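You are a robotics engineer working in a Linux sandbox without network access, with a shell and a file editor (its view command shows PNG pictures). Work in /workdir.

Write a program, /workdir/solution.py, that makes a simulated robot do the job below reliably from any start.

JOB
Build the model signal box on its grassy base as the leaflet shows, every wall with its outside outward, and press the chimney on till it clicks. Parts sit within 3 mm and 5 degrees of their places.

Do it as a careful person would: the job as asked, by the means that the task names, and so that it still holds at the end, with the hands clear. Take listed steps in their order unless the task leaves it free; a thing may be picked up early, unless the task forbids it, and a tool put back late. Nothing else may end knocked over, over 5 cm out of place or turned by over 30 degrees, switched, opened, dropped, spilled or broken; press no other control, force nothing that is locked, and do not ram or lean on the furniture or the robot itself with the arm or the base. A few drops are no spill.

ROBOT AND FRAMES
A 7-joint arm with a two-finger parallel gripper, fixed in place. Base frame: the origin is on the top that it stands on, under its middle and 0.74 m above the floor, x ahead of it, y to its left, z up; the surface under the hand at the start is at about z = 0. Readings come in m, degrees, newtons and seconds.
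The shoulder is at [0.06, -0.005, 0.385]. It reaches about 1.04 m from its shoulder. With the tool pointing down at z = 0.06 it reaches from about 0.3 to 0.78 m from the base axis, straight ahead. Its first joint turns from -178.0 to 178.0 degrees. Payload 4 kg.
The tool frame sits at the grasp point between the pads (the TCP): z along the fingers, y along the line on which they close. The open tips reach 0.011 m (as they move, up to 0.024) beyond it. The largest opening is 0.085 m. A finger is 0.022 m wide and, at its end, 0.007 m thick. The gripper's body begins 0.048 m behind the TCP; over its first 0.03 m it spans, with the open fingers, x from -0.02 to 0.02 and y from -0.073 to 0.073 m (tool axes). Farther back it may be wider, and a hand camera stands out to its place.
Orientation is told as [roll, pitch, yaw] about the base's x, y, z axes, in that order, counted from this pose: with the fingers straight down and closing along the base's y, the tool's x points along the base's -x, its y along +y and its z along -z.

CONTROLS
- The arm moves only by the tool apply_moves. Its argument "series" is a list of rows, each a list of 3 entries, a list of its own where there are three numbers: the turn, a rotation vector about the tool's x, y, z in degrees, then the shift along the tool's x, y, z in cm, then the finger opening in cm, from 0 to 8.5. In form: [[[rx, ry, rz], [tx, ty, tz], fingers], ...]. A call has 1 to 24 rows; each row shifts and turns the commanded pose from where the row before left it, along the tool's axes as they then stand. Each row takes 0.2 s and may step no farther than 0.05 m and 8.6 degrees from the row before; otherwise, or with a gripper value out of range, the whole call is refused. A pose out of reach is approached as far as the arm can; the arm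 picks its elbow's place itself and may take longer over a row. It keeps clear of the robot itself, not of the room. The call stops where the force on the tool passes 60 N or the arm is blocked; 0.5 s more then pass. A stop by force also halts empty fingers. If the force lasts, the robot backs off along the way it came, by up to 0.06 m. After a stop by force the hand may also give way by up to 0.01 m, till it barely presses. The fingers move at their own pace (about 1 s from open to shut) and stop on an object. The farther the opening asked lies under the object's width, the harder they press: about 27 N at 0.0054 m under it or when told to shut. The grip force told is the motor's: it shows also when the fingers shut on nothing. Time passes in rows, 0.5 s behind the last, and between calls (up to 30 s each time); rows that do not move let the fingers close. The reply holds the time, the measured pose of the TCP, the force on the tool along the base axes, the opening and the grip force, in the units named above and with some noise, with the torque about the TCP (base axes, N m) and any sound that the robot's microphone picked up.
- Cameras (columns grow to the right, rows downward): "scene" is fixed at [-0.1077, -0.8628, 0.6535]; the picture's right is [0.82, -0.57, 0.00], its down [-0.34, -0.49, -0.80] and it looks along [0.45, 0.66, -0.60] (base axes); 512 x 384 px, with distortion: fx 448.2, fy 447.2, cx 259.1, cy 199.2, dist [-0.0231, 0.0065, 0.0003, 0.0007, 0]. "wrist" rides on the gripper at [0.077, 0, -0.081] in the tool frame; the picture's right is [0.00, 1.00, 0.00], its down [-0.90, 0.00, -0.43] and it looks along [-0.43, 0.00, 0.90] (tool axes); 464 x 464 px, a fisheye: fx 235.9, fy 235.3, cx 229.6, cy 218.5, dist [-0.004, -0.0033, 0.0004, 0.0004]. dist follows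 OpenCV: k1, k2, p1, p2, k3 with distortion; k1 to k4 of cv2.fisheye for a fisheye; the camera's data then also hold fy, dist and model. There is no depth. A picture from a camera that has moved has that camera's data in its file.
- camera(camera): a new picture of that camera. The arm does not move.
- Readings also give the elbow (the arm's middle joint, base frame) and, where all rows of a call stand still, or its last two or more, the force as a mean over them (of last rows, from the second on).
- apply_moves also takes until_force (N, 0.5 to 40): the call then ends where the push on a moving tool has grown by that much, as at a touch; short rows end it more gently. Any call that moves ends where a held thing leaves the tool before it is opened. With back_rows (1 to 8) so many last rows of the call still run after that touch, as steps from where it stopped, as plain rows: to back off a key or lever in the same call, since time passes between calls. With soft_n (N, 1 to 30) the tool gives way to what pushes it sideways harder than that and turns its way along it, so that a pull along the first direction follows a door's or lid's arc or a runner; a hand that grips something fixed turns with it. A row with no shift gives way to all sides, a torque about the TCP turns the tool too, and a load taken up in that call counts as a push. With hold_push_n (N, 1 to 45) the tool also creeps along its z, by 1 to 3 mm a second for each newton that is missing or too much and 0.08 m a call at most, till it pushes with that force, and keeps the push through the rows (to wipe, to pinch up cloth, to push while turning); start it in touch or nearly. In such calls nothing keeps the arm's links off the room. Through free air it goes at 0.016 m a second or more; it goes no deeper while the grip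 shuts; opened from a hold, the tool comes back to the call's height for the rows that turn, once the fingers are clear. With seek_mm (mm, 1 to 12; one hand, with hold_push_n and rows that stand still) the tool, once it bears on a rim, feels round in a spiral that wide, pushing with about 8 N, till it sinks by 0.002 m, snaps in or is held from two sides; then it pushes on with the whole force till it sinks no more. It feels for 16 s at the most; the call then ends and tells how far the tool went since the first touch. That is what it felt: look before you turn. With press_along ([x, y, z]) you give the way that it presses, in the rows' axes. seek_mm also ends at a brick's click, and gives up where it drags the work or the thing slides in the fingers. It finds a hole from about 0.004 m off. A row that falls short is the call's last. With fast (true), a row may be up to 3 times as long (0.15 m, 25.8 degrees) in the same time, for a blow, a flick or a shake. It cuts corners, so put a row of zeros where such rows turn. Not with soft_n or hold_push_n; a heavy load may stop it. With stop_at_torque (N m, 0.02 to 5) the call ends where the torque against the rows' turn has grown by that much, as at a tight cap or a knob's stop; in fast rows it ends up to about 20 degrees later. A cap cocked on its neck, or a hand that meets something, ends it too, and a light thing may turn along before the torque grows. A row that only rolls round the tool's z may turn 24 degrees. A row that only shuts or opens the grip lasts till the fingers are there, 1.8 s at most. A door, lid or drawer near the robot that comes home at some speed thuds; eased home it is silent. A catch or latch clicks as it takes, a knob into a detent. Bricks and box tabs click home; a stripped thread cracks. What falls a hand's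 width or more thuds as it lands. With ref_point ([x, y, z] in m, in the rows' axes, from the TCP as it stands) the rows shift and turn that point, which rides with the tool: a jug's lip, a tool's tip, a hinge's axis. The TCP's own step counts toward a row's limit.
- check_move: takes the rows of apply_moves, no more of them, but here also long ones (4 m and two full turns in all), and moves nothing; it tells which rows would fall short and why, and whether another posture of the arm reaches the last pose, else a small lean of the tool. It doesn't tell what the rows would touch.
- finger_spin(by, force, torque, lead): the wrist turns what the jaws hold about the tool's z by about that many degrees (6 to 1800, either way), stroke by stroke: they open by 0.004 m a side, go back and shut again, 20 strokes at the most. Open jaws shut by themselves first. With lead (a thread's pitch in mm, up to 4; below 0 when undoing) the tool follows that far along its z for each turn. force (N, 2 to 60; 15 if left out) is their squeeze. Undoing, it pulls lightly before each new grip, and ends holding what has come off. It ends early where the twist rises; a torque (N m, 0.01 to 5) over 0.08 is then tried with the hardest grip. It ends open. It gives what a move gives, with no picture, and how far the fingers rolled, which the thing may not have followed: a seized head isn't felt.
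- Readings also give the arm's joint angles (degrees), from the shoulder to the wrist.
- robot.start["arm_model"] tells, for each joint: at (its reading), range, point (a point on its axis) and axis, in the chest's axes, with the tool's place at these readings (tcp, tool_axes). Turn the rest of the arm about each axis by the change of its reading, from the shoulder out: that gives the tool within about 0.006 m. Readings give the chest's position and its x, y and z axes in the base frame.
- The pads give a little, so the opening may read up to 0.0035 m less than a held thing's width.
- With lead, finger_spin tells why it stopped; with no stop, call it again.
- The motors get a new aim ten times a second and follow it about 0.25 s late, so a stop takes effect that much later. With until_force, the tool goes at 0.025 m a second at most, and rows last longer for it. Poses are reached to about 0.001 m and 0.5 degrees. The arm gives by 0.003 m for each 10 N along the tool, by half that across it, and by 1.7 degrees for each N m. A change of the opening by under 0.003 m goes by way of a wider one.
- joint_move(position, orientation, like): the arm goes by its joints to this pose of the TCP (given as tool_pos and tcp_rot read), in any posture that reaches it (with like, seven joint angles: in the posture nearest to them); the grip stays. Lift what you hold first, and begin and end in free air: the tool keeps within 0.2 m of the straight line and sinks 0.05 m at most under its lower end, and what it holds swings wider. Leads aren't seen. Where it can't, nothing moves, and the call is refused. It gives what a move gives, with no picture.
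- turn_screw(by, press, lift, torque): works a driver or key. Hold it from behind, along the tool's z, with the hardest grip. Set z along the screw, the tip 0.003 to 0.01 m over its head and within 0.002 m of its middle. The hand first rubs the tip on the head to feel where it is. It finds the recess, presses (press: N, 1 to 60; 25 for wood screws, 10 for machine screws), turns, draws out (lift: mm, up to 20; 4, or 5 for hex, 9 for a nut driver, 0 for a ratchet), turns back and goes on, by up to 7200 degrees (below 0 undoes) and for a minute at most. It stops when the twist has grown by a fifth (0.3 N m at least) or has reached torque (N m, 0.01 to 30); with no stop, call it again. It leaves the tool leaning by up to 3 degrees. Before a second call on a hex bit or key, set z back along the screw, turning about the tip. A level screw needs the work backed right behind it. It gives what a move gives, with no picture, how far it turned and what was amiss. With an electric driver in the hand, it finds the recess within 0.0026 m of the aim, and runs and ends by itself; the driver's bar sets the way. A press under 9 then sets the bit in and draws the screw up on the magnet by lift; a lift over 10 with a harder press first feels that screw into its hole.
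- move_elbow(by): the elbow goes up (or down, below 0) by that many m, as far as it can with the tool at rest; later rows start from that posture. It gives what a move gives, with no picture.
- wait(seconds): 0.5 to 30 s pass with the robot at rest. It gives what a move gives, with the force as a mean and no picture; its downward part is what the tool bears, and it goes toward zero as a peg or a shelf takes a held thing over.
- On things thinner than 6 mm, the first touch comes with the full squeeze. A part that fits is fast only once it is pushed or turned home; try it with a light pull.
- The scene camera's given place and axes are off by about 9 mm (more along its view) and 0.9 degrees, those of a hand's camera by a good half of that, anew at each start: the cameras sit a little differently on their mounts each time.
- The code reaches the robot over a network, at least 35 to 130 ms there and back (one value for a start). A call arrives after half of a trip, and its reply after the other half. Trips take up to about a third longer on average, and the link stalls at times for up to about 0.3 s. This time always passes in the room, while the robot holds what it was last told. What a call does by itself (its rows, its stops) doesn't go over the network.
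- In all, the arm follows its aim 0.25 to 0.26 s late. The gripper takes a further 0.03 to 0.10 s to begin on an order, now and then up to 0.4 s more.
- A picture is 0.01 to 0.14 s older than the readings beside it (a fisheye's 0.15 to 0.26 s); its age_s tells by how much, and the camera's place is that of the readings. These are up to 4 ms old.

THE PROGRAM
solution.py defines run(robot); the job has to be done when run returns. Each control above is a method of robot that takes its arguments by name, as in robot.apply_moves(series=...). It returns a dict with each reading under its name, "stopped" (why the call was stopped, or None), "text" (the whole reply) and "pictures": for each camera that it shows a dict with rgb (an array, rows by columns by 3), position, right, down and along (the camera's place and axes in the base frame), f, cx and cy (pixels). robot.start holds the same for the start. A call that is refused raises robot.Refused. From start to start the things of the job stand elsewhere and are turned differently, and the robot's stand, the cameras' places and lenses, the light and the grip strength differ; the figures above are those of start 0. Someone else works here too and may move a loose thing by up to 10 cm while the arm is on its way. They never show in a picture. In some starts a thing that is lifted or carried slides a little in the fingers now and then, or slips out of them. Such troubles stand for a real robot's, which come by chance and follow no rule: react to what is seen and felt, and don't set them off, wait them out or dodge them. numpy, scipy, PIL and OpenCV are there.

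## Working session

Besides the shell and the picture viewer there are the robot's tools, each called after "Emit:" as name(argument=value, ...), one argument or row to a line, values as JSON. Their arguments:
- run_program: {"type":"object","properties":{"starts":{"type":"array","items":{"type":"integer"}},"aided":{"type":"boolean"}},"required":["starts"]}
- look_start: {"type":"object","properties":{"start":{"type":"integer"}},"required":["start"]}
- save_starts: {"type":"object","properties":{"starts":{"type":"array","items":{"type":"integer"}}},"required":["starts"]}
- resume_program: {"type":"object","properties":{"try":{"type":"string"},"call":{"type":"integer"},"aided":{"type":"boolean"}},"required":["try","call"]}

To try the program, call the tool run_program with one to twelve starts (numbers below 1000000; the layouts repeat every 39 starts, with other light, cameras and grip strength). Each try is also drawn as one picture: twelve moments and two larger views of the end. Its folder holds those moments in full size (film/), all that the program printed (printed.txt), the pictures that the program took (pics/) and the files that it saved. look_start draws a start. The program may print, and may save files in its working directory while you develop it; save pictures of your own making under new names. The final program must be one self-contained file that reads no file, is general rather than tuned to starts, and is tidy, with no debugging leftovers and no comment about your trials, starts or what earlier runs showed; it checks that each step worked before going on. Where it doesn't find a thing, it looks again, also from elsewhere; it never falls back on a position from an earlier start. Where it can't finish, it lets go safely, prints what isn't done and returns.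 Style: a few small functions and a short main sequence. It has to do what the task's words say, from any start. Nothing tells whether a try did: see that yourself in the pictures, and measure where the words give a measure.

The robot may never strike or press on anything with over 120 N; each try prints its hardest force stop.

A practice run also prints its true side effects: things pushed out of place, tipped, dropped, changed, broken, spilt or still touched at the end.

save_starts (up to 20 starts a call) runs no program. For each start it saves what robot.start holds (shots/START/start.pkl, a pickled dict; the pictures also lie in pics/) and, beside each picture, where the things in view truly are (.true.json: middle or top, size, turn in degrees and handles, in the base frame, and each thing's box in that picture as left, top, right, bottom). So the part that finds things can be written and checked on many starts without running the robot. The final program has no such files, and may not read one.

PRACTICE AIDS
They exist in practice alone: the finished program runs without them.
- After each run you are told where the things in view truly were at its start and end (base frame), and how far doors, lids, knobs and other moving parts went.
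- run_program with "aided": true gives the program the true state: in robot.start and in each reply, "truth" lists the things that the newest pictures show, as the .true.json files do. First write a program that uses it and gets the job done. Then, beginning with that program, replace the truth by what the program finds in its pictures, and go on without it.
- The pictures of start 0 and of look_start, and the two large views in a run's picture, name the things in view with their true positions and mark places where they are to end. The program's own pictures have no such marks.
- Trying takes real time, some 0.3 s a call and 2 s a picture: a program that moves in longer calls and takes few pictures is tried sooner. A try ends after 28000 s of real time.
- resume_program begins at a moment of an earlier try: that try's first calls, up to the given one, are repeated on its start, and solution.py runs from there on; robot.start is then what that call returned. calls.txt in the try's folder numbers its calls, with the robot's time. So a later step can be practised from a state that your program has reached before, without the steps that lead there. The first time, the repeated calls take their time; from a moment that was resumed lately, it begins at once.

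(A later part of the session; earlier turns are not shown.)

```bash
cd /workdir && cat src/32_colour.py src/35_edges.py
```

```text
TONES = np.array([[1 / 3, 1, 0], [1 / 3, -1, -1], [1 / 3, 0, 1]])


def likelihood(tones, colour):
    *numbers, light, hue = COLOURS[COLOUR_NAMES[colour]]
    root = np.linalg.cholesky(np.outer(numbers[3:], numbers[3:]) + np.diag([light, hue, hue]) ** 2)
    off = np.float32(inv(root)) @ np.float32(tones - numbers[:3]).T
    return np.maximum(-3.5 * np.log1p((off ** 2).sum(0) / 4) - np.log(np.diag(root)).sum(), -1)


def lattice(low, high, step):
    return np.stack(np.meshgrid(*(np.arange(a, b, step) for a, b in zip(low, high))), -1).astype(np.float32)


class Evidence:
    """How much better the pixels of a view fit a shape's colours than they fit the things that are known."""

    def __init__(self, view, shape, things, around=None):
        self.view, self.shape, self.things = view, shape, things
        size = np.array(view.rgb.shape[1::-1])
        self.low, high = np.zeros(2), size
        if around is not None:
            pixels = view.project(around)
            self.low, high = np.clip(pixels.min(0), 0, size - 8).round(), np.clip(pixels.max(0), 8, size)
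        self.step = max(1, np.sqrt(np.prod(high - self.low)) / 230)
        self.pixels = lattice(self.low, high, self.step)
        flat, grid = self.pixels.reshape(-1, 2), self.pixels.shape[:2]
        self.rays = view.rays(flat)
        self.depth, colour, normal = view.trace(flat, things)
        self.points = view.camera[:3, 3] + self.rays * self.depth[:, None]
        rgb = cv2.remap(cv2.GaussianBlur(view.rgb.astype(np.float32), (0, 0), .4 * self.step), self.pixels, None, cv2.INTER_LINEAR)
        self.tones = tones = np.log(rgb.reshape(-1, 3) / self.white(things) + .05) @ TONES

        def near(mask, width):
            return cv2.dilate(np.uint8(mask).reshape(grid), np.ones((width, width))).ravel() > 0

        fits = np.array([likelihood(tones, k) for k in range(len(COLOURS))])
        doubt = np.array([np.where(near(colour == k, 3), 0, 4.) for k in range(len(COLOURS))])
        doubt[BLACK, near((normal[:, 2] < .5) & (colour != HAND), 5)] *= .25
        gain = np.clip(fits - (fits - doubt).max(0), -3, 4 * ~near((colour == PAPER) | (colour == HAND), 5))
        blurred = np.array([cv2.dilate(g.reshape(grid), np.ones((3, 3))).ravel() - 4.5 for g in gain])
        self.gain = np.float32(np.maximum(gain, blurred) * view.shows(flat) * (fits.max(0) > -1) * (self.points[:, 0] > -80))

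    def white(self, things):
        """The table top's colour in this picture: the commonest greyish hue where bare table should be."""
        view = self.view
        pixels = lattice((0, 0), view.rgb.shape[1::-1], 8).reshape(-1, 2)
        depth, colour, _ = view.trace(pixels, things)
        bare = (colour == 0) & view.shows(pixels)
        points = (view.camera[:3, 3] + view.rays(pixels) * depth[:, None])[bare]
        rgb = cv2.blur(view.rgb, (3, 3))[tuple(pixels[bare].astype(int).T[::-1])] + 1.
        hue = (np.log(rgb) @ TONES)[:, 1:]
        alike = norm(hue[:, None] - hue[::5], axis=2) < .025
        votes = np.where(norm(points, axis=1) < 550, 1, .1) * (norm(hue - (.06, -.14), axis=1) < .12) @ alike
        return np.median(rgb[alike[:, votes.argmax()]], 0)

    def rough(self, poses, count):
        """The gain of many poses at once, from some points on the shape's faces."""
        every = int(len(self.shape.points) / count) + 1
        face, area = self.shape.face[::every], self.shape.area[::every] * every
        seen = (inv(self.view.camera) @ poses).astype(np.float32)
        points = moved(seen, self.shape.points[::every].astype(np.float32))
        far = norm(points, axis=2)
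        height = inv(seen)[:, :, 3] @ self.shape.planes[face].T
        x, y = np.moveaxis(((self.view.lens(points) - self.low) / self.step + .5).astype(int), 2, 0)
        rows, columns = self.pixels.shape[:2]
        inside = (x >= 0) & (x < columns) & (y >= 0) & (y < rows)
        at = (y * columns + x) * inside
        weight = area * np.maximum(height, 0) / far ** 3 * (inside & (far < self.depth[at] + 8))
        return (self.gain[self.shape.colours[face], at] * weight).sum(1) * self.view.focal.prod()

    def exact(self, T):
        """The gain of one pose and the number of pixels that show it."""
        pixels = self.view.project(moved(T, self.shape.corners))
        flat = self.pixels.reshape(-1, 2)
        at = np.flatnonzero(((flat > pixels.min(0) - 8) & (flat < pixels.max(0) + 8)).all(1) & self.view.shows(flat))
        depth, face = self.shape.cast(moved(inv(T), self.view.camera[None, :3, 3])[0], self.rays[at] @ T[:3, :3])
        hit = depth < self.depth[at] + 3
        return np.array([self.gain[self.shape.colours[face[hit]], at[hit]].sum(), hit.sum()]) * self.step ** 2

    def spots(self, count):
        """Places on the table or on known things where much of the shape's colour lies."""
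        width = self.shape.radius * self.view.focal[0] / self.view.camera[2, 3] / self.step / 2.5
        gain = self.gain[np.unique(self.shape.colours)].max(0).clip(0) * (norm(self.points, axis=1) < 1000)
        gain = cv2.GaussianBlur(gain.reshape(self.pixels.shape[:2]) ** 2, (0, 0), width)
        peaks = np.flatnonzero((gain == cv2.dilate(gain, np.ones((7, 7)))) & (gain > .3))
        return self.points[peaks[np.argsort(-gain.flat[peaks])[:count]]]


def climb(evidence, poses, play, rounds):
    """Improves poses by trial and error, each by itself, within a play along and about the base's axes.
    Each round is (how many of the best to keep, trials for each, share of the play). Gives them best first."""
    random, middle = np.random.default_rng(len(poses)), evidence[0].shape.middle
    for keep, trials, share in rounds:
        poses = poses[:keep, None]
        steps = random.normal(size=(len(poses), trials, 6)) * play * share * (np.arange(trials) > 0)[:, None]
        nudges = twist(steps.reshape(-1, 6)).reshape(-1, trials, 4, 4)
        centres = moved(poses, middle[None])
        nudges[..., :3, 3] += (centres - centres @ np.swapaxes(nudges[..., :3, :3], -1, -2))[:, :, 0]
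        tried = nudges @ poses
        gain = sum(e.rough(tried.reshape(-1, 4, 4), 100 / share ** .8) for e in evidence).reshape(-1, trials)
        poses = tried[np.arange(len(tried)), gain.argmax(1)][np.argsort(-gain.max(1))]
    return poses


@functools.cache
def rests(name):
    """The ways in which a thing may lie, with its middle over the origin; upright comes first."""
    shape, ways = SHAPES[name], []
    for x, y in (0, 0), (90, 0), (-90, 0), (0, 90), (0, -90), (180, 0):
        T = pose(x=x, y=y) @ pose(-shape.middle)
        corners = moved(T, shape.corners)
        foot = corners[corners[:, 2] < corners[:, 2].min() + 1.2]
        if not ways or (shape.radius < 75 and np.ptp(foot[:, :2], axis=0).min() > .25 * np.ptp(corners[:, 2])):
            ways.append(pose((0, 0, -foot[:, 2].min())) @ T)
    return ways


@functools.cache
def lies(name):
    """The rests of a thing, and for a wall also the ways in which it may lean on something."""
    leaning = [pose(z=turn, x=slope) @ pose(z=-turn) @ way for way in rests(name)[1:] if name in RACK_SLOTS
               for turn in range(0, 360, 90) for slope in (20, 45)]
    return rests(name) + [pose((0, 0, -moved(T, SHAPES[name].corners)[:, 2].min())) @ T for T in leaning]


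def edge_marks(view, shape, T, things, reach):
    """Points on a thing's visible edges, the pixels where the picture has them, the ways across, and which were found."""
    eye = view.camera[:3, 3]
    points, along, f, g = shape.edges
    facing = shape.planes @ inv(T) @ np.r_[eye, 1] > 0
    sharp = (shape.planes[f, :3] * shape.planes[g, :3]).sum(1) < .88
    keep = np.flatnonzero(((facing[f] != facing[g]) | (facing[f] & sharp)) & view.shows(view.project(moved(T, points))))
    keep = keep[::len(keep) // 500 + 1]
    points, pixels = points[keep], view.project(moved(T, points[keep]))
    along = view.project(moved(T, points + along[keep])) - pixels
    across = unit(along[:, ::-1]) * (1, -1)
    probes = pixels + across * np.array([-1.8, -.5, .5, 1.8])[:, None, None]
    depth, colour, normal = view.trace(probes.reshape(-1, 2), [(shape, T), *things])
    looks = np.c_[colour, normal].reshape(4, -1, 4)
    change = norm(np.diff(looks, axis=0), axis=2) > .5
    keep = (change[1] & ~change[0] & ~change[2] & (norm(along, axis=1) > .15) & (looks[:, :, 0] != HAND).all(0)
            & (depth.reshape(4, -1)[1:3].min(0) > norm(moved(T, points) - eye, axis=1) - 4))
    points, pixels, across, along = points[keep], pixels[keep], across[keep], unit(along[keep])
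    if not keep.any():
        return points, pixels, across, keep[keep]
    steps = np.arange(-reach - 1, reach + 1.1, .5)
    grid = (pixels[:, None] + across[:, None] * steps[:, None]).astype(np.float32)
    image = view.rgb.astype(np.float32)
    profile = sum(cv2.remap(image, grid + np.float32(s * along[:, None]), None, cv2.INTER_CUBIC) for s in (-1.5, 0, 1.5)) / 3
    slope = norm(profile[:, 2:] - profile[:, :-2], axis=2)
    steps = steps[2:-2]
    best = (slope[:, 1:-1] * np.exp(-(steps / reach) ** 2 / 3)).argmax(1)
    rows = np.arange(len(best))
    a, b, c = (slope[rows, best + i] for i in range(3))
    found = (b >= np.maximum(a, c)) & (b > .06 * (profile[rows, best + 2].mean(1) + 15))
    offset = steps[best] + np.clip((a - c) / (a - 2 * b + c - 1e-6), -1, 1) / 4
    return points, pixels + across * offset[:, None], across, found


def align(shape, placed, count, views, things, reaches):
    """Lays a thing's edges on those in the pictures. Its pose is a function of some numbers that are about 1 at most.
    Gives the pose and the share of its edges that were found in place."""
    def misses(v):
        T = placed(v)
        return np.concatenate([((view.project(moved(T, points[found])) - pixels[found]) * across[found]).sum(1)
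                               for view, (points, pixels, across, found) in zip(views, marks)])

    v = np.zeros(count)
    for reach in reaches:
        marks = [edge_marks(view, shape, placed(v), things, reach) for view in views]
        for _ in range(4):
            miss = misses(v)
            slopes = np.stack([misses(v + step) - miss for step in np.eye(count) / 100], 1) * 100
            weighted = slopes.T / (1 + (4 * miss / reach) ** 2)
            v -= np.linalg.solve(weighted @ slopes + np.eye(count), weighted @ miss + v)
    return placed(v), (np.abs(misses(v)) < .7).sum() / (sum(len(mark[0]) for mark in marks) + 10)


def fit_edges(shape, T, views, things, play, reaches=(3, 2, 1.5, 1.5)):
    """Refines a pose. The play says how far it may be off, along and about the thing's own axes."""
    centre = pose(shape.middle)
    return align(shape, lambda v: T @ centre @ twist(v * play) @ inv(centre), 6, views, things, reaches)


def calibrate(shape, T, views, things):
    """Sets the camera's mount so that several views agree on the pose of a thing that lies level."""
    mount = View.mount

    def placed(v):
        View.mount = mount @ twist(v[:6] * (5, 5, 5, .5, .5, .5))
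        return T @ pose((5 * v[6], 5 * v[7], 0), z=2 * v[8])

    return align(shape, placed, 9, views, things, (16, 14, 12, 9, 7, 5, 3, 2, 1.5, 1.5))
```

```bash
cd /workdir && cat src/37_find.py
```

```text
# ---------------------------------------------------------------- finding things

Sighting = collections.namedtuple('Sighting', 'pose merit colours edges')


def convincing(sighting):
    return sighting.colours > .7 and sighting.edges > .4


def evidence_near(name, T, views, things, margin=10):
    shape = SHAPES[name]
    ball = (shape.radius + margin) * unit(np.array(list(itertools.product((-1, 0, 1), repeat=3))))
    return [Evidence(view, shape, things, moved(T, shape.middle + ball)) for view in views]


def sunk(shape, T, things):
    """The share of a thing that would lie inside the table or other things."""
    points = moved(T, (shape.points - 1.5 * shape.planes[shape.face, :3])[::len(shape.points) // 200 + 1])
    return np.any([points[:, 2] < 0, *(other.distance(moved(inv(P), points)) < 0 for other, P in things)], 0).mean()


def sighting(T, edges, evidence, trust=1.):
    """A pose with its merit, its gain for each pixel and the share of its edges that were found, less what is sunk."""
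    gain, area = sum(e.exact(T) for e in evidence)
    edges *= np.clip(1.1 - 2 * sunk(evidence[0].shape, T, evidence[0].things), 0, 1)
    return Sighting(T, trust * gain * edges ** 2, gain / (area + 20), edges)


def rested(shape, T, things):
    """The pose in which a thing that is about at T comes to rest on the table or on other things."""
    points = moved(T, np.vstack([shape.points[shape.planes[shape.face, :3] @ T[2, :3] < -.5], shape.corners]))
    centre, support = moved(T, shape.centre[None])[0], np.zeros(len(points))
    eye = centre + (0, 0, 2000)
    rays = unit(points - eye)
    for other, P in things:
        if norm((moved(P, other.middle[None])[0] - centre)[:2]) < other.radius + shape.radius:
            top = eye[2] + rays[:, 2] * other.cast(moved(inv(P), eye[None])[0], rays @ P[:3, :3])[0]
            support = np.where((top > support) & (top < points[:, 2] + 4), top, support)
    x, y, _ = (points - centre).T
    rise, *tilt = linprog([1, 0, 0], np.c_[x * 0 - 1, -y, x], points[:, 2] - support,
                          bounds=[(None, None), (-.2, .2), (-.2, .2)]).x
    return twist([*(centre + (0, 0, rise)), *np.degrees(tilt), 0]) @ pose(-centre) @ T


def slide(shape, T, views, things, reaches=(3, 2, 1.5), play=2):
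    """Refines a pose by shifting it level and turning it about the vertical."""
    middle = moved(T, shape.middle[None])[0]
    return align(shape, lambda v: pose(middle + (play * v[0], play * v[1], 0), z=3 * v[2]) @ pose(-middle) @ T,
                 3, views, things, reaches)


def judged(T, evidence, things):
    """The better of two fits near T: one that is free, and one that rests on what is under it and is trusted more."""
    shape, views = evidence[0].shape, [e.view for e in evidence]
    free = sighting(*fit_edges(shape, T, views, things, np.array((2, 2, 2, 3, 3, 3))), evidence, .55)
    T = free.pose
    for _ in range(2):
        T, edges = slide(shape, rested(shape, T, things), views, things)
    return max(free, sighting(T, edges, evidence), key=lambda s: s.merit)


def settle_big(T, evidence, things):
    """The best sighting near T of a big thing that lies flat on the table."""
    shape, views = evidence[0].shape, [e.view for e in evidence]
    T = pose((*T[:2, 3], 0), z=np.degrees(np.arctan2(T[1, 0], T[0, 0])))
    fits = [slide(shape, T @ pose((x, 0, 0)), views, things, (14, 12, 10, 8, 5, 3, 2), 8) for x in (0, -25, 25)]
    return sighting(*max(fits, key=lambda fit: fit[1]), evidence)


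def courses(T, view):
    """Which way the upright joints on a brick wall's outside open, from -1 to 1; 0 if it is not in sight."""
    x, z = np.meshgrid(np.arange(-34, 34, .5), np.arange(6, 50, .25))
    points = moved(T, np.stack([x, 0 * x - 2.5, z], -1))
    face = cv2.remap(np.log(view.rgb[..., 1] + np.float32(5)), np.float32(view.project(points)), None, cv2.INTER_CUBIC)
    joints = np.minimum(np.abs(face - cv2.blur(face, (13, 1))), .2).mean(1, keepdims=True)
    if unit(points.mean((0, 1)) - view.camera[:3, 3]) @ T[:3, 1] < .3 or not joints.any():
        return 0
    return np.corrcoef(np.gradient(np.median(face, 1)), (joints - cv2.blur(joints, (1, 25))).ravel())[0, 1]


def oriented(name, T, was, views, things):
    """A wall fills the same room in four poses. Gives the one whose looks fit, else the one least turned from how it was."""
    def merit(T):
        bricks = max((courses(T, view) for view in views), key=abs) * {'plain short wall': .3, 'plain long wall': -.3}.get(name, 0)
        return sighting(T, 1, evidence).colours + bricks - apart(T, was)[1] / 1200

    middle, evidence = pose(SHAPES[name].middle), evidence_near(name, T, views, things)
    return max((T @ middle @ turn @ inv(middle) for turn in (pose(), pose(x=180), pose(y=180), pose(z=180))), key=merit)


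def settle_wall(name, T, views, things):
    """The best sighting of a wall that stands in a slot, where it may have slid along or leant over.
    Its colours lead the way, since courses of bricks look like its edges."""
    shape, evidence = SHAPES[name], evidence_near(name, T, views, things, 20)
    along, foot = unit(np.cross(T[:3, 1], (0, 0, 1))), moved(T, shape.middle[None])[0]
    foot[2] = moved(T, shape.corners)[:, 2].min()
    shifts, turns = np.array([2 * along + (0, 0, .1), along + (0, 0, 1)]) @ T[:3, :3]
    play = np.abs(np.r_[shifts + (0, .7, 0), turns]) + .05
    motions = [np.r_[along, 0, 0, 0], np.r_[0, 0, 0, along], np.r_[T[:3, 1] / 3, 0, 0, 0]]
    found = []
    for count in 1, 2, 3:
        fit = T
        for step, motion in itertools.product((2.5, 1, .5), motions[:count]):
            fit = max(pose(foot) @ twist(np.outer(range(-6, 7), step * motion)) @ pose(-foot) @ fit,
                      key=lambda T: sum(e.exact(T)[0] for e in evidence))
        found.append(sighting(*fit_edges(shape, fit, views, things, play, (2.5, 2, 1.5, 1.5)), evidence))
    return max(found, key=lambda s: s.colours + 3 * s.edges)


def settle(name, T, views, things, play=6):
    """The sighting that fits these views best, among the poses near T and their look-alikes."""
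    shape, evidence = SHAPES[name], evidence_near(name, T, views, things, 3 * play)
    low = max(moved(T, shape.corners)[:, 2].min(), 0)
    ground = pose((*moved(T, shape.middle[None])[0, :2], low))
    along = T[:3, np.argmax(np.ptp(shape.corners, axis=0) * (np.abs(T[2, :3]) < .7))]
    yaw = np.degrees(np.arctan2(along[1], along[0]))
    poses, slopes = (np.array([ground @ pose(z=yaw + turn) @ way for way in ways(name) for turn in range(0, 360, 90)])
                     for ways in (rests, lies))
    tops = [moved(rested(shape, pose((0, 0, z)) @ poses[-1], things), shape.corners)[:, 2].min() for z in (0, 12)]
    heights = {*np.round(tops), *([0, 6] if low < 10 else [])}
    tilt = min(6, 200 / shape.radius)
    rounds = [(96, 30, 1), (25, 30, .7), (12, 30, .7), (12, 30, .5), (8, 30, .5), (8, 30, .3), (5, 30, .3), (4, 30, .2), (3, 30, .1)]
    level = climb(evidence, np.vstack([pose((0, 0, z - low)) @ poses for z in heights]), np.array([play, play, 0, 0, 0, 2 * tilt]), rounds)
    leaning = climb(evidence, np.vstack([[T], slopes]), np.array([play, play, 5, tilt, tilt, 2 * tilt]), rounds)
    best = max((judged(T, evidence, things) for T in [*level, *leaning]), key=lambda s: s.merit)
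    twin = judged(best.pose @ pose(shape.middle, z=180) @ pose(-shape.middle), evidence, things)
    return twin if twin.colours > best.colours and twin.edges > .8 * best.edges else best


def search(name, views, things, shunned=()):
    """The best sighting of a thing anywhere in these views, away from the shunned places, or None."""
    shape = SHAPES[name]
    evidence = [Evidence(view, shape, things) for view in views]
    spots = [spot for e in evidence for spot in e.spots(5)]
    turns = np.array([pose(z=yaw) @ way for way in lies(name) for yaw in range(0, 360, 30)])
    play = np.array([1, 1, 0, 0, 0, 0]) * (8 + shape.radius / 4) + (0, 0, 0, 0, 0, 15)
    rough = []
    while spots:
        same = norm(np.subtract(spots, spots[0]), axis=1) < 15 + shape.radius / 2
        poses = np.vstack([pose(spot) @ turns for spot in np.array(spots)[same]])
        rounds = [(3000, 1, 1), (300, 6, 1), (40, 12, 1), (20, 16, .6), (10, 20, .4), (6, 30, .25), (4, 30, .15), (3, 30, .08), (2, 30, .04)]
        T = climb(evidence, poses, play, rounds)[0]
        if all(norm(moved(T, shape.middle[None]) - point) > 18 for point in shunned):
            rough.append((sum(e.exact(T)[0] for e in evidence), T))
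        spots = list(np.array(spots)[~same])
    found = []
    for gain, T in sorted(rough, key=lambda pair: -pair[0])[:5]:
        if gain > 0 and not (found and convincing(found[-1]) and found[-1].edges > .55):
            found.append(settle(name, T, views, things) if shape.radius < 120 else settle_big(T, evidence, things))
    return max(found, key=lambda s: s.merit * s.edges, default=None)


def room_corner(views, things):
    """Where the walls of the room meet: the corner of the quadrant that holds the most table and the least wall."""
    steps, gain = np.arange(-1000, 1500, 10), 0
    for view in views:
        e = Evidence(view, SHAPES['room'], things)
        x, y, z = e.points.T
        gain += np.histogram2d(x, y, [steps, steps], weights=e.gain[PAPER] * (z < 1))[0]
    return pose((*steps[list(np.unravel_index(gain.cumsum(0).cumsum(1).argmin(), gain.shape))] + 10, 0))
```

```bash
cd /workdir && cat src/50_arm.py src/60_plan.py
```

```text
# ---------------------------------------------------------------- the arm

DOWN = pose(y=180)
SLIDE = 26  # how far a part may slide down in the fingers


class Trouble(Exception):
    """A step did not work."""


def raised(T, by):
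    return pose((0, 0, by)) @ T


def lean(T):
    """How far the tool points off the vertical."""
    return np.degrees(np.arccos(np.clip(-T[..., 2, 2], -1, 1)))


def polar(T):
    """Tool poses as the wrist's bearing, radius and height, the tool's yaw from that bearing, and its tilt."""
    x, y, z = np.moveaxis(T[..., :3, 3] - WRIST * T[..., :3, 2] - SHOULDER, -1, 0)
    bearing, yaw = np.degrees(np.arctan2([y, -T[..., 1, 0] - T[..., 0, 1]], [x, T[..., 1, 1] - T[..., 0, 0]]))
    tilt = lean(T) / (norm(T[..., :2, 2], axis=-1) + 1e-9)
    return np.array([bearing, np.hypot(x, y), z, (yaw - bearing) % 360, T[..., 1, 2] * tilt, -T[..., 0, 2] * tilt])


def from_polar(bearing, radius, z, yaw, *tilt):
    wrist = pose(SHOULDER, z=bearing) @ (radius, 0, z, 1)
    return twist([*wrist[:3], *tilt, 0]) @ pose(z=bearing + yaw) @ DOWN @ pose((0, 0, WRIST))


def wrist_bend(T):
    """The angle by which the tool points below the forearm's line, and the angle between the two."""
    bearing, radius, z = polar(T)[:3]
    span, turn = np.hypot(radius, z), np.radians(bearing)
    droop = np.arccos(np.clip((span ** 2 + 314.4 ** 2 - 420.8 ** 2) / (2 * 314.4 * span), -1, 1)) - np.arctan2(z, radius)
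    out, down = np.cos(turn) * T[..., 0, 2] + np.sin(turn) * T[..., 1, 2], -T[..., 2, 2]
    return np.degrees([np.arctan2(down, out) - droop, np.arccos(np.clip(np.cos(droop) * out + np.sin(droop) * down, -1, 1))])


def reachable(T, roll=160):
    """Whether the elbow and the wrist joints allow these tool poses, with the wrist rolled by so much at the most."""
    bearing, radius, z, yaw = polar(T)[:4]
    return (radius > 252) & (np.hypot(radius, z) < 716) & (abs(yaw - 180) < roll) & (abs(bearing) < 125) & (wrist_bend(T)[1] < 105)


def line(A, B, step=45):
    """Poses along the straight line from A to B."""
    v = untwist(inv(A) @ B)
    n = int(max(norm(v[:3]) / step, norm(v[3:]) / 8)) + 1
    return [A @ twist(v * i / n) for i in range(1, n + 1)]


def swing(A, B):
    """Poses from A to B round the robot, so that the wrist stays in reach and within its turning range."""
    a, b = polar(A), polar(B)
    for n in itertools.count(len(line(A, B))):
        path = [from_polar(*q) for q in np.linspace(a, b, n + 1)]
        if all(np.less(apart(P, Q), (48, 8.4)).all() for P, Q in zip(path, path[1:])):
            return path[1:]


def gap(points, things, least):
    """How near these points come to the things, where that is less than the given distance."""
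    low, high = points.min(0) - least, points.max(0) + least
    for shape, T in things:
        bounds = moved(T, shape.bounds)
        if (bounds.max(0) > low).all() and (bounds.min(0) < high).all():
            own = (points - T[:3, 3]) @ T[:3, :3]
            own = own[(np.abs(own - shape.middle) < shape.bounds[-1] - shape.middle + max(least, 0)).all(1)]
            least = shape.distance(own).min(initial=least) if len(own) else least
    return least


def clear(T, opening, things, margin, load=(), every=2):
    """Whether the hand at T and its load, even if that has slid down, keep this far from the things and the table."""
    fingers = hand(round(opening))
    parts = [(moved(T, HAND_BODY.points[::every // 2]), margin + 4),
             (moved(T, np.vstack([fingers.points[::every], fingers.corners])), margin),
             *((moved(raised(T @ P, -by), shape.points[::5]), room) for shape, P in load for by, room in ((0, margin), (SLIDE, 1)))]
    return all(gap(points, things, room) >= room and points[:, 2].min() >= min(room, 2) for points, room in parts)


class Arm:
    """Moves the tool through poses and keeps the last readings."""

    def __init__(self, robot):
        self.robot, self.load, self.hold, self.heard = robot, [], None, ''
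        self.note(robot.start)
        self.aim, self.opening = self.tool, min(85, self.width)
        picture = robot.start['pictures']['wrist']
        axes = Rotation.from_matrix(np.c_[picture['right'], picture['down'], picture['along']]).as_rotvec(degrees=True)
        View.mount = inv(self.tool) @ twist([*np.multiply(picture['position'], 1000), *axes])

    def note(self, reply):
        roll, pitch, yaw = reply['tcp_rot']
        self.tool = pose(np.multiply(reply['tool_pos'], 1000), z=yaw, y=pitch, x=roll) @ DOWN
        self.width, self.joints = reply['gripper_width'] * 1000, reply['joint angles']
        self.heard += str(reply.get('heard') or '')

    def rows(self, path):
        moves = [untwist(inv(A) @ B) for A, B in zip(path, path[1:])]
        return [[v[3:].tolist(), (v[:3] / 10).tolist(), self.opening / 10] for v in moves]

    def follow(self, path, rest=0, **options):
        """Goes through the poses and rests for some rows. Tells whether nothing stopped it."""
        path = [self.aim, *path]
        path += path[-1:] * rest
        rows = self.rows(path)
        for i in range(0, len(rows), 24):
            reply = self.robot.apply_moves(series=rows[i:i + 24], **options)
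            self.note(reply)
            aim = path[min(i + 24, len(rows))]
            off = apart(aim, self.tool)
            stopped = reply['stopped'] or np.greater(off, (18, 5)).any()
            self.aim = self.tool if stopped or (rest > 1 and np.greater(off, (3.5, 1)).any()) else aim
            if self.load and abs(self.width - self.hold) > 2.5:
                self.hold = self.width
                raise Trouble('it has slipped')
            if stopped:
                return False
        return True

    def creep(self, T, point=(0, 0, 0), within=.35):
        """Brings the tool, and above all a point that rides with it, to a pose that is near.
        The arm rounds its aims, so they are shifted by what is missing till the tool is near enough."""
        for share in 1, 1, .7, .6, .6, .5:
            here, there = moved(np.array([self.tool, T]), np.array([point], float))[:, 0]
            turn = Rotation.from_matrix(T[:3, :3] @ self.tool[:3, :3].T).as_rotvec(degrees=True)
            turn *= norm(turn) > .42
            if norm((there - here) * (1, 1, .3)) < within and not turn.any():
                break
            aim = twist(np.r_[here + share * (there - here), share * turn]) @ pose(-here) @ self.aim
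            if not self.follow(line(self.aim, aim), rest=1):
                raise Trouble('the hand met something')

    def feel(self, shift, force, step=1., rest=0):
        """Moves in small steps till the force has grown by so much. Tells whether it has."""
        count = int(np.ceil(norm(shift) / step))
        path = [pose(np.multiply(shift, i / count)) @ self.aim for i in range(1, count + 1)]
        return not self.follow(path, rest, until_force=force)

    def grip(self, opening):
        self.load, self.opening = [], float(np.clip(opening, 0, 85))
        self.follow([], rest=1)
        self.hold = self.width

    def allows(self, path):
        """Whether the joints can follow these poses."""
        rows = self.rows([self.aim, *path[::-(len(path) // 25 + 1)][::-1]])
        return 'would fall short' not in self.robot.check_move(series=rows)

    def route(self, goal, things):
        """The lowest clear way, above all loose things, to a pose over the goal: direct, or else by a detour near the robot."""
        openings = {round(max(self.width, 0))} | (set() if self.load else {round(self.opening)})
        points = np.vstack([hand(min(openings)).corners, *(moved(P, shape.corners) for shape, P in self.load)])
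        for margin, height, detour in itertools.product((14, 4, -4), range(82, 300, 14), (False, True)):
            up, over = (raised(T, max(0, height - moved(T, points)[:, 2].min())) for T in (self.aim, goal))
            bearing, _, z, yaw = (polar(up) + polar(over))[:4] / 2
            via = from_polar(bearing, 400, z, yaw, 0, 0)
            path = [up, *(swing(up, via) + swing(via, over) if detour else swing(up, over))]
            if all(clear(T, opening, things, margin, self.load, 4) for T in path[::-1] for opening in openings):
                path = line(self.aim, up)[:-1] + path[int(up[2, 3] == self.aim[2, 3]):]
                if self.allows(path):
                    return path
        raise Trouble('there is no clear way')

    def unwind(self, things):
        """Brings a wrist that has flipped over, or an elbow that has strayed, back to the usual posture, high over the table."""
        yaw = np.clip(polar(self.aim)[3] - self.joints[6] / 2, 10, 350)
        there, usual = (from_polar(-50, 330, 200, turn, -19, -16) for turn in (yaw, 180))
        if not self.follow(self.route(there, things), rest=2):
            raise Trouble('the arm was stopped on its way')
        orientation = Rotation.from_matrix((usual @ DOWN)[:3, :3]).as_euler('xyz', degrees=True)
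        with contextlib.suppress(self.robot.Refused):
            self.note(self.robot.joint_move(position=(usual[:3, 3] / 1000).tolist(), orientation=orientation.tolist(),
                                            like=[-50, 15, 0, 120, 0, 22, 0]))
            self.aim = self.tool

    def travel(self, goal, things):
        """Goes over the goal and feels its way down from there."""
        if not self.load and (abs(self.joints[4]) > 100 or abs(self.joints[2]) > 75):
            self.unwind(things)
        path = self.route(goal, things)
        if not self.follow(path, rest=2):
            raise Trouble('the arm was stopped on its way')
        if path[-1][2, 3] > goal[2, 3] + .01 and self.feel(goal[:3, 3] - self.aim[:3, 3], 7, 15, rest=2):
            raise Trouble('the hand met something')

    def look(self):
        return View(self.robot.camera(camera='wrist')['pictures']['wrist'], self.tool, round(max(self.width, 0)), self.load)


# ---------------------------------------------------------------- planning

# The leaflet's order. Each part has the part that takes it, its pose there, and how far above that it first meets it.
PLACES = {
    'staircase': ('base', pose((-113, 11.2, 18)), 3),
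    'locking frame': ('base', pose((0, 0, 18)), 3),
    'plain short wall': ('base', pose((-65, 0, 18), z=-90), 56),
    'plain long wall': ('base', pose((0, 42, 18), z=180), 56),
    'brick door wall': ('base', pose((65, 0, 18), z=90), 56),
    'windowed wall': ('base', pose((0, -42, 18)), 56),
    'floor': ('base', pose((0, 0, 74)), 5),
    'stove': ('floor', pose((38, 18, 6)), 5),
    'lever frame': ('floor', pose((-8, -20, 6)), 3),
    'boarded door wall': ('floor', pose((-65, 0, 6), z=-90), 50),
    'long boarded wall': ('floor', pose((0, 42, 6), z=180), 50),
    'short glazed wall': ('floor', pose((65, 0, 6), z=90), 50),
    'long glazed wall': ('floor', pose((0, -42, 6)), 50),
    'roof': ('floor', pose((0, 0, 50)), 7),
    'chimney': ('roof', pose((42, 32, 25)), 6),
}
ALIKE = {'locking frame': 180, 'chimney': 90, 'stove': 15}
# Pairs of faces to hold: their middle with y across them, the width between them, and their size along x and z.
HANDLES = {
    'staircase': [(pose((10, 0, 35)), 22, (28, 24)), (pose((0, 0, 3), z=90), 70, (22, 6))],
    'locking frame': [(pose((0, 0, 16)), 18.2, (40, 20)), (pose((0, 0, 13), z=90), 70, (18, 26))],
    'lever frame': [(pose((0, 0, 7)), 13.8, (40, 14)), (pose((0, 0, 7), z=90), 60, (14, 14))],
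    'floor': [(pose((-6, 13, 17)), 14, (36, 20))],
    'roof': [(pose((0, 0, 40)), 14.5, (40, 16))],
    'stove': [(pose((0, 0, 14)), 16, (6, 20))],
    'chimney': [(pose((0, 0, 17)), 16, (14, 22))],
}
for name in RACK_SLOTS:
    length, _, height = np.ptp(SHAPES[name].corners, axis=0)
    HANDLES[name] = [(pose((0, 0, height - 14)), 5, (56, 28)), (pose((0, 0, height / 2), x=90), height, (length, 5)),
                     (pose((0, 0, height / 2), z=90, y=90), length, (height, 5))][:2 + int(length < 80)]
Move = collections.namedtuple('Move', 'start goal grasp width opening release')


def things(world, *without):
    return [(SHAPES[name], T) for name, T in world.items() if name not in without]


def alike(name, T):
    """The poses in which a part looks the same as in this one."""
    return [T @ pose(z=turn) for turn in range(0, 360, ALIKE.get(name, 360))]


def place(world, name):
    host, T, _ = PLACES[name]
    return world[host] @ T


@functools.cache
def grasps(name):
    """Tool poses in a part's frame, their widths and costs. It is best if much of the pads touches, over the centre of mass."""
    pad = np.array([(x, 0, -z) for x in np.arange(-10.5, 11) for z in np.arange(.5, 28)])
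    found = []
    for handle, width, (length, height) in HANDLES[name]:
        centre = moved(inv(handle), SHAPES[name].centre[None])[0]
        for tilt, x, z in itertools.product(range(-180, 180, 6), np.linspace(-1, 1, 7) * min(length / 2 + 4, 18),
                                            np.linspace(-1, 1, 11) * (height / 2 + 3.5)):
            tips = pose((x, 0, z), y=180 + tilt)
            touch = moved(tips, pad)
            touch = touch[(np.abs(touch[:, 0]) <= length / 2) & (np.abs(touch[:, 2]) <= height / 2)]
            if len(touch) > 14:
                cost = 15 * np.log(len(pad) / len(touch)) + np.abs(touch.mean(0) - centre) @ (.8, 0, .2) + np.hypot(x, z) / 5
                found += [(handle @ tips @ pose((0, 0, -tip(width)), z=flip), width, cost + width / 3) for flip in (0, 180)]
    return [np.array(column) for column in zip(*found)]


def way_out(T):
    """The steepest direction in which the open fingers slide off what is between them."""
    return unit(np.array([0, 0, 1]) - T[2, 1] * T[:3, 1])


def strain(tools):
    """A quick rating of tool poses. It is 0 if they are in reach, close about level and are off the table,
    more near the end of the wrist's roll, else infinite."""
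    lowest = moved(tools, np.array([(11, 0, 12), (-11, 0, 12), (-45, 0, -80), (112, 0, -80)]))[..., 2].min(-1)
    possible = reachable(tools, 171) & reachable(raised(tools, 70), 171) & (abs(tools[..., 2, 1]) < .72) & (lowest > 0)
    return np.where(possible, 40 * (abs(polar(tools)[3] - 180) > 160), np.inf)


def opening_for(shape, T, grasp, width, others, margin):
    """The opening with which the hand can come to a part at T in this grasp, or leave it; None if there is none."""
    tool = T @ grasp
    for opening in np.minimum(width + np.array([12, 7] if margin > 1 else [12, 7, 4]), 85):
        if all(clear(pose(way_out(tool) * height) @ tool, opening, others, margin) for height in (0, 12, 30, 60)):
            return opening if clear(tool, opening, [(shape, T)], 1) else None


def moves(name, start, goals, others, steepest, failed):
    """Yields a way to take a part with one grasp to each of some poses that differ in place and yaw, the best first.
    Tool poses like those that have failed come later."""
    if not len(goals):
        return
    tools, widths, costs = grasps(name)
    starts, goals, shape = np.array(alike(name, start)), np.array(goals), SHAPES[name]
    tilt, picks = lean(goals[0] @ tools), starts[:, None] @ tools
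    drops = np.full((len(goals), len(tools)), np.inf)
    drops[:, tilt < steepest] = strain(goals[:, None] @ tools[tilt < steepest])
    costs = costs + lean(picks) ** 2 / 100 + tilt ** 2 / 70 + abs(polar(picks)[3] - 160) / 60 + 30 * abs(picks[..., 2, 1])
    costs += np.clip(10 - wrist_bend(picks)[0], 0, 30) / 3 + strain(picks) + drops.min(0)
    for T in failed:
        costs += 8 * ((picks[..., :3, :3] * T[:3, :3]).sum((-1, -2)) > 2.9)
    options = sorted((costs[i, j] + extra, i, j, margin) for i, j in np.argwhere((costs < np.inf) & (lean(picks) < 62))
                     for margin, extra in ((4, 0), (2, 8), (1, 20)))
    for n in np.unique(np.geomspace(1, len(options), 4000).astype(int)) if options else ():
        _, i, j, margin = options[n - 1]
        left = np.flatnonzero(drops[:, j] < np.inf)
        opening = len(left) and opening_for(shape, starts[i], tools[j], widths[j], others, margin)
        for k in left[np.argsort(abs(polar(goals[left] @ tools[j])[3] - 150) + drops[left, j])] if opening else ():
            release = opening_for(shape, goals[k], tools[j], widths[j], others, max(margin, 1.5))
            if release:
                drops[k] = np.inf
                yield Move(starts[i], goals[k], tools[j], widths[j], opening, release)


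def stances(name, T):
    """The ways in which a part can wait for a new grasp, those most like its pose T first. Walls can stand on any edge."""
    turned = [pose(y=turn) @ pose(-SHAPES[name].middle) for turn in (90, -90, 180) if name in RACK_SLOTS]
    ways = rests(name) + [raised(way, -moved(way, SHAPES[name].corners)[:, 2].min()) for way in turned]
    return sorted(ways, key=lambda way: -way[2, :3] @ T[2, :3])


def stands(name, T):
    """Whether a part is a wall that stands on an edge."""
    return name in RACK_SLOTS and abs(T[2, 1]) < .25 and np.abs(T[2, :3]).max() > .96


def free_spots(name, near, others):
    """Places on the table with room for a part and the hand, where the arm reaches well, the best and nearest first."""
    ring = np.array([(0, 0, 6)] + [pose(z=a)[:3, :3] @ (SHAPES[name].radius, 0, 6) for a in range(0, 360, 30)])
    spots = [((x, y, 0), abs(np.hypot(x - SHOULDER[0], y) - 480)) for x in range(100, 601, 40) for y in range(-680, 681, 40)]
    costs = {spot: norm(spot - near) + 10 * max(off, 80) - 30 * gap(ring + spot, others, 50) for spot, off in spots if off < 160}
    return sorted(costs, key=costs.get)


def stopovers(world, name, stance):
    """Poses in which a part can wait for a new grasp: a standing wall in a free slot, others on the bare table."""
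    if stands(name, stance):
        others = things(world, name, 'rack')
        waits = [world['rack'] @ pose((x, y, 6), z=turn) @ stance for x, y in RACK_SLOTS.values() for turn in (0, 180)]
    else:
        others = things(world, name)
        waits = [pose(spot, z=yaw) @ stance for spot in free_spots(name, world[name][:3, 3], others)[:12:3] for yaw in range(0, 360, 30)]
    return [T for T in waits if gap(moved(T, SHAPES[name].points), others, 8) == 8]


def plan(world, name, stops, failed=()):
    """The first move of a way that takes a part to its place with so many stopovers, or None."""
    others, start = things(world, name), world[name]
    if not stops:
        return next(moves(name, start, alike(name, place(world, name)), others, 50 if name in RACK_SLOTS else 27, failed), None)
    ways = stances(name, start)
    if stops == 1:
        ways = rests(name)[:1] + [way for way in ways if stands(name, way) and abs(way[2, 2]) < .5]
    for stance in ways[:1] if stops == 3 else ways:
        waits = stopovers(world, name, stance)
        for move in moves(name, start, waits, others, 62, failed):
            if plan({**world, name: move.goal}, name, stops - 1):
                return move


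def handy(world, name):
    """Whether a part can be taken straight to its place, well clear of the house, once those before it are built in."""
    world, house = dict(world), list(itertools.takewhile(name.__ne__, PLACES))
    for other in house:
        if PLACES[other][0] in world:
            world[other] = place(world, other)
    move = plan(world, name, 0)
    house = [(SHAPES[other], world[other]) for other in house if other in world]
    return bool(move) and move.opening > move.width + 5 and clear(move.start @ move.grasp, move.opening, house, 12)


def redirected(world, name, move, goals):
    """The move of a held part, changed to end at the first of these goals that its grasp allows."""
    for goal in goals:
        release = strain(goal @ move.grasp) < np.inf and opening_for(SHAPES[name], goal, move.grasp, move.width, things(world), 1.5)
        if release:
            return move._replace(goal=goal, release=release)
    raise Trouble('the hand cannot take it there')


def viewpoint(point, distance, things, cost):
    """The cheapest tool pose from which the camera sees a point, clear of the fingers, from about this distance."""
    tools = np.array([pose(point, z=yaw) @ DOWN @ pose(y=pitch, x=roll) @ pose(-View.mount[:3, 3] - far * pose(y=-18)[:3, 2])
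                      for yaw in range(0, 360, 20) for pitch in range(-45, 46, 15) for roll in (-25, 0, 25)
                      for far in (distance, distance + 50)])
    for T in sorted(tools[reachable(tools) & (wrist_bend(tools)[0] > 8)], key=lambda T: cost(T) + lean(T) + norm(T[:3, 3] - point) / 2):
        eye = moved(T, View.mount[None, :3, 3])[0]
        if clear(T, 85, things, 15, every=4) and gap(np.linspace(eye, point, 30)[:-8], things, 8) == 8:
            return T
    raise Trouble('there is no clear view')
```

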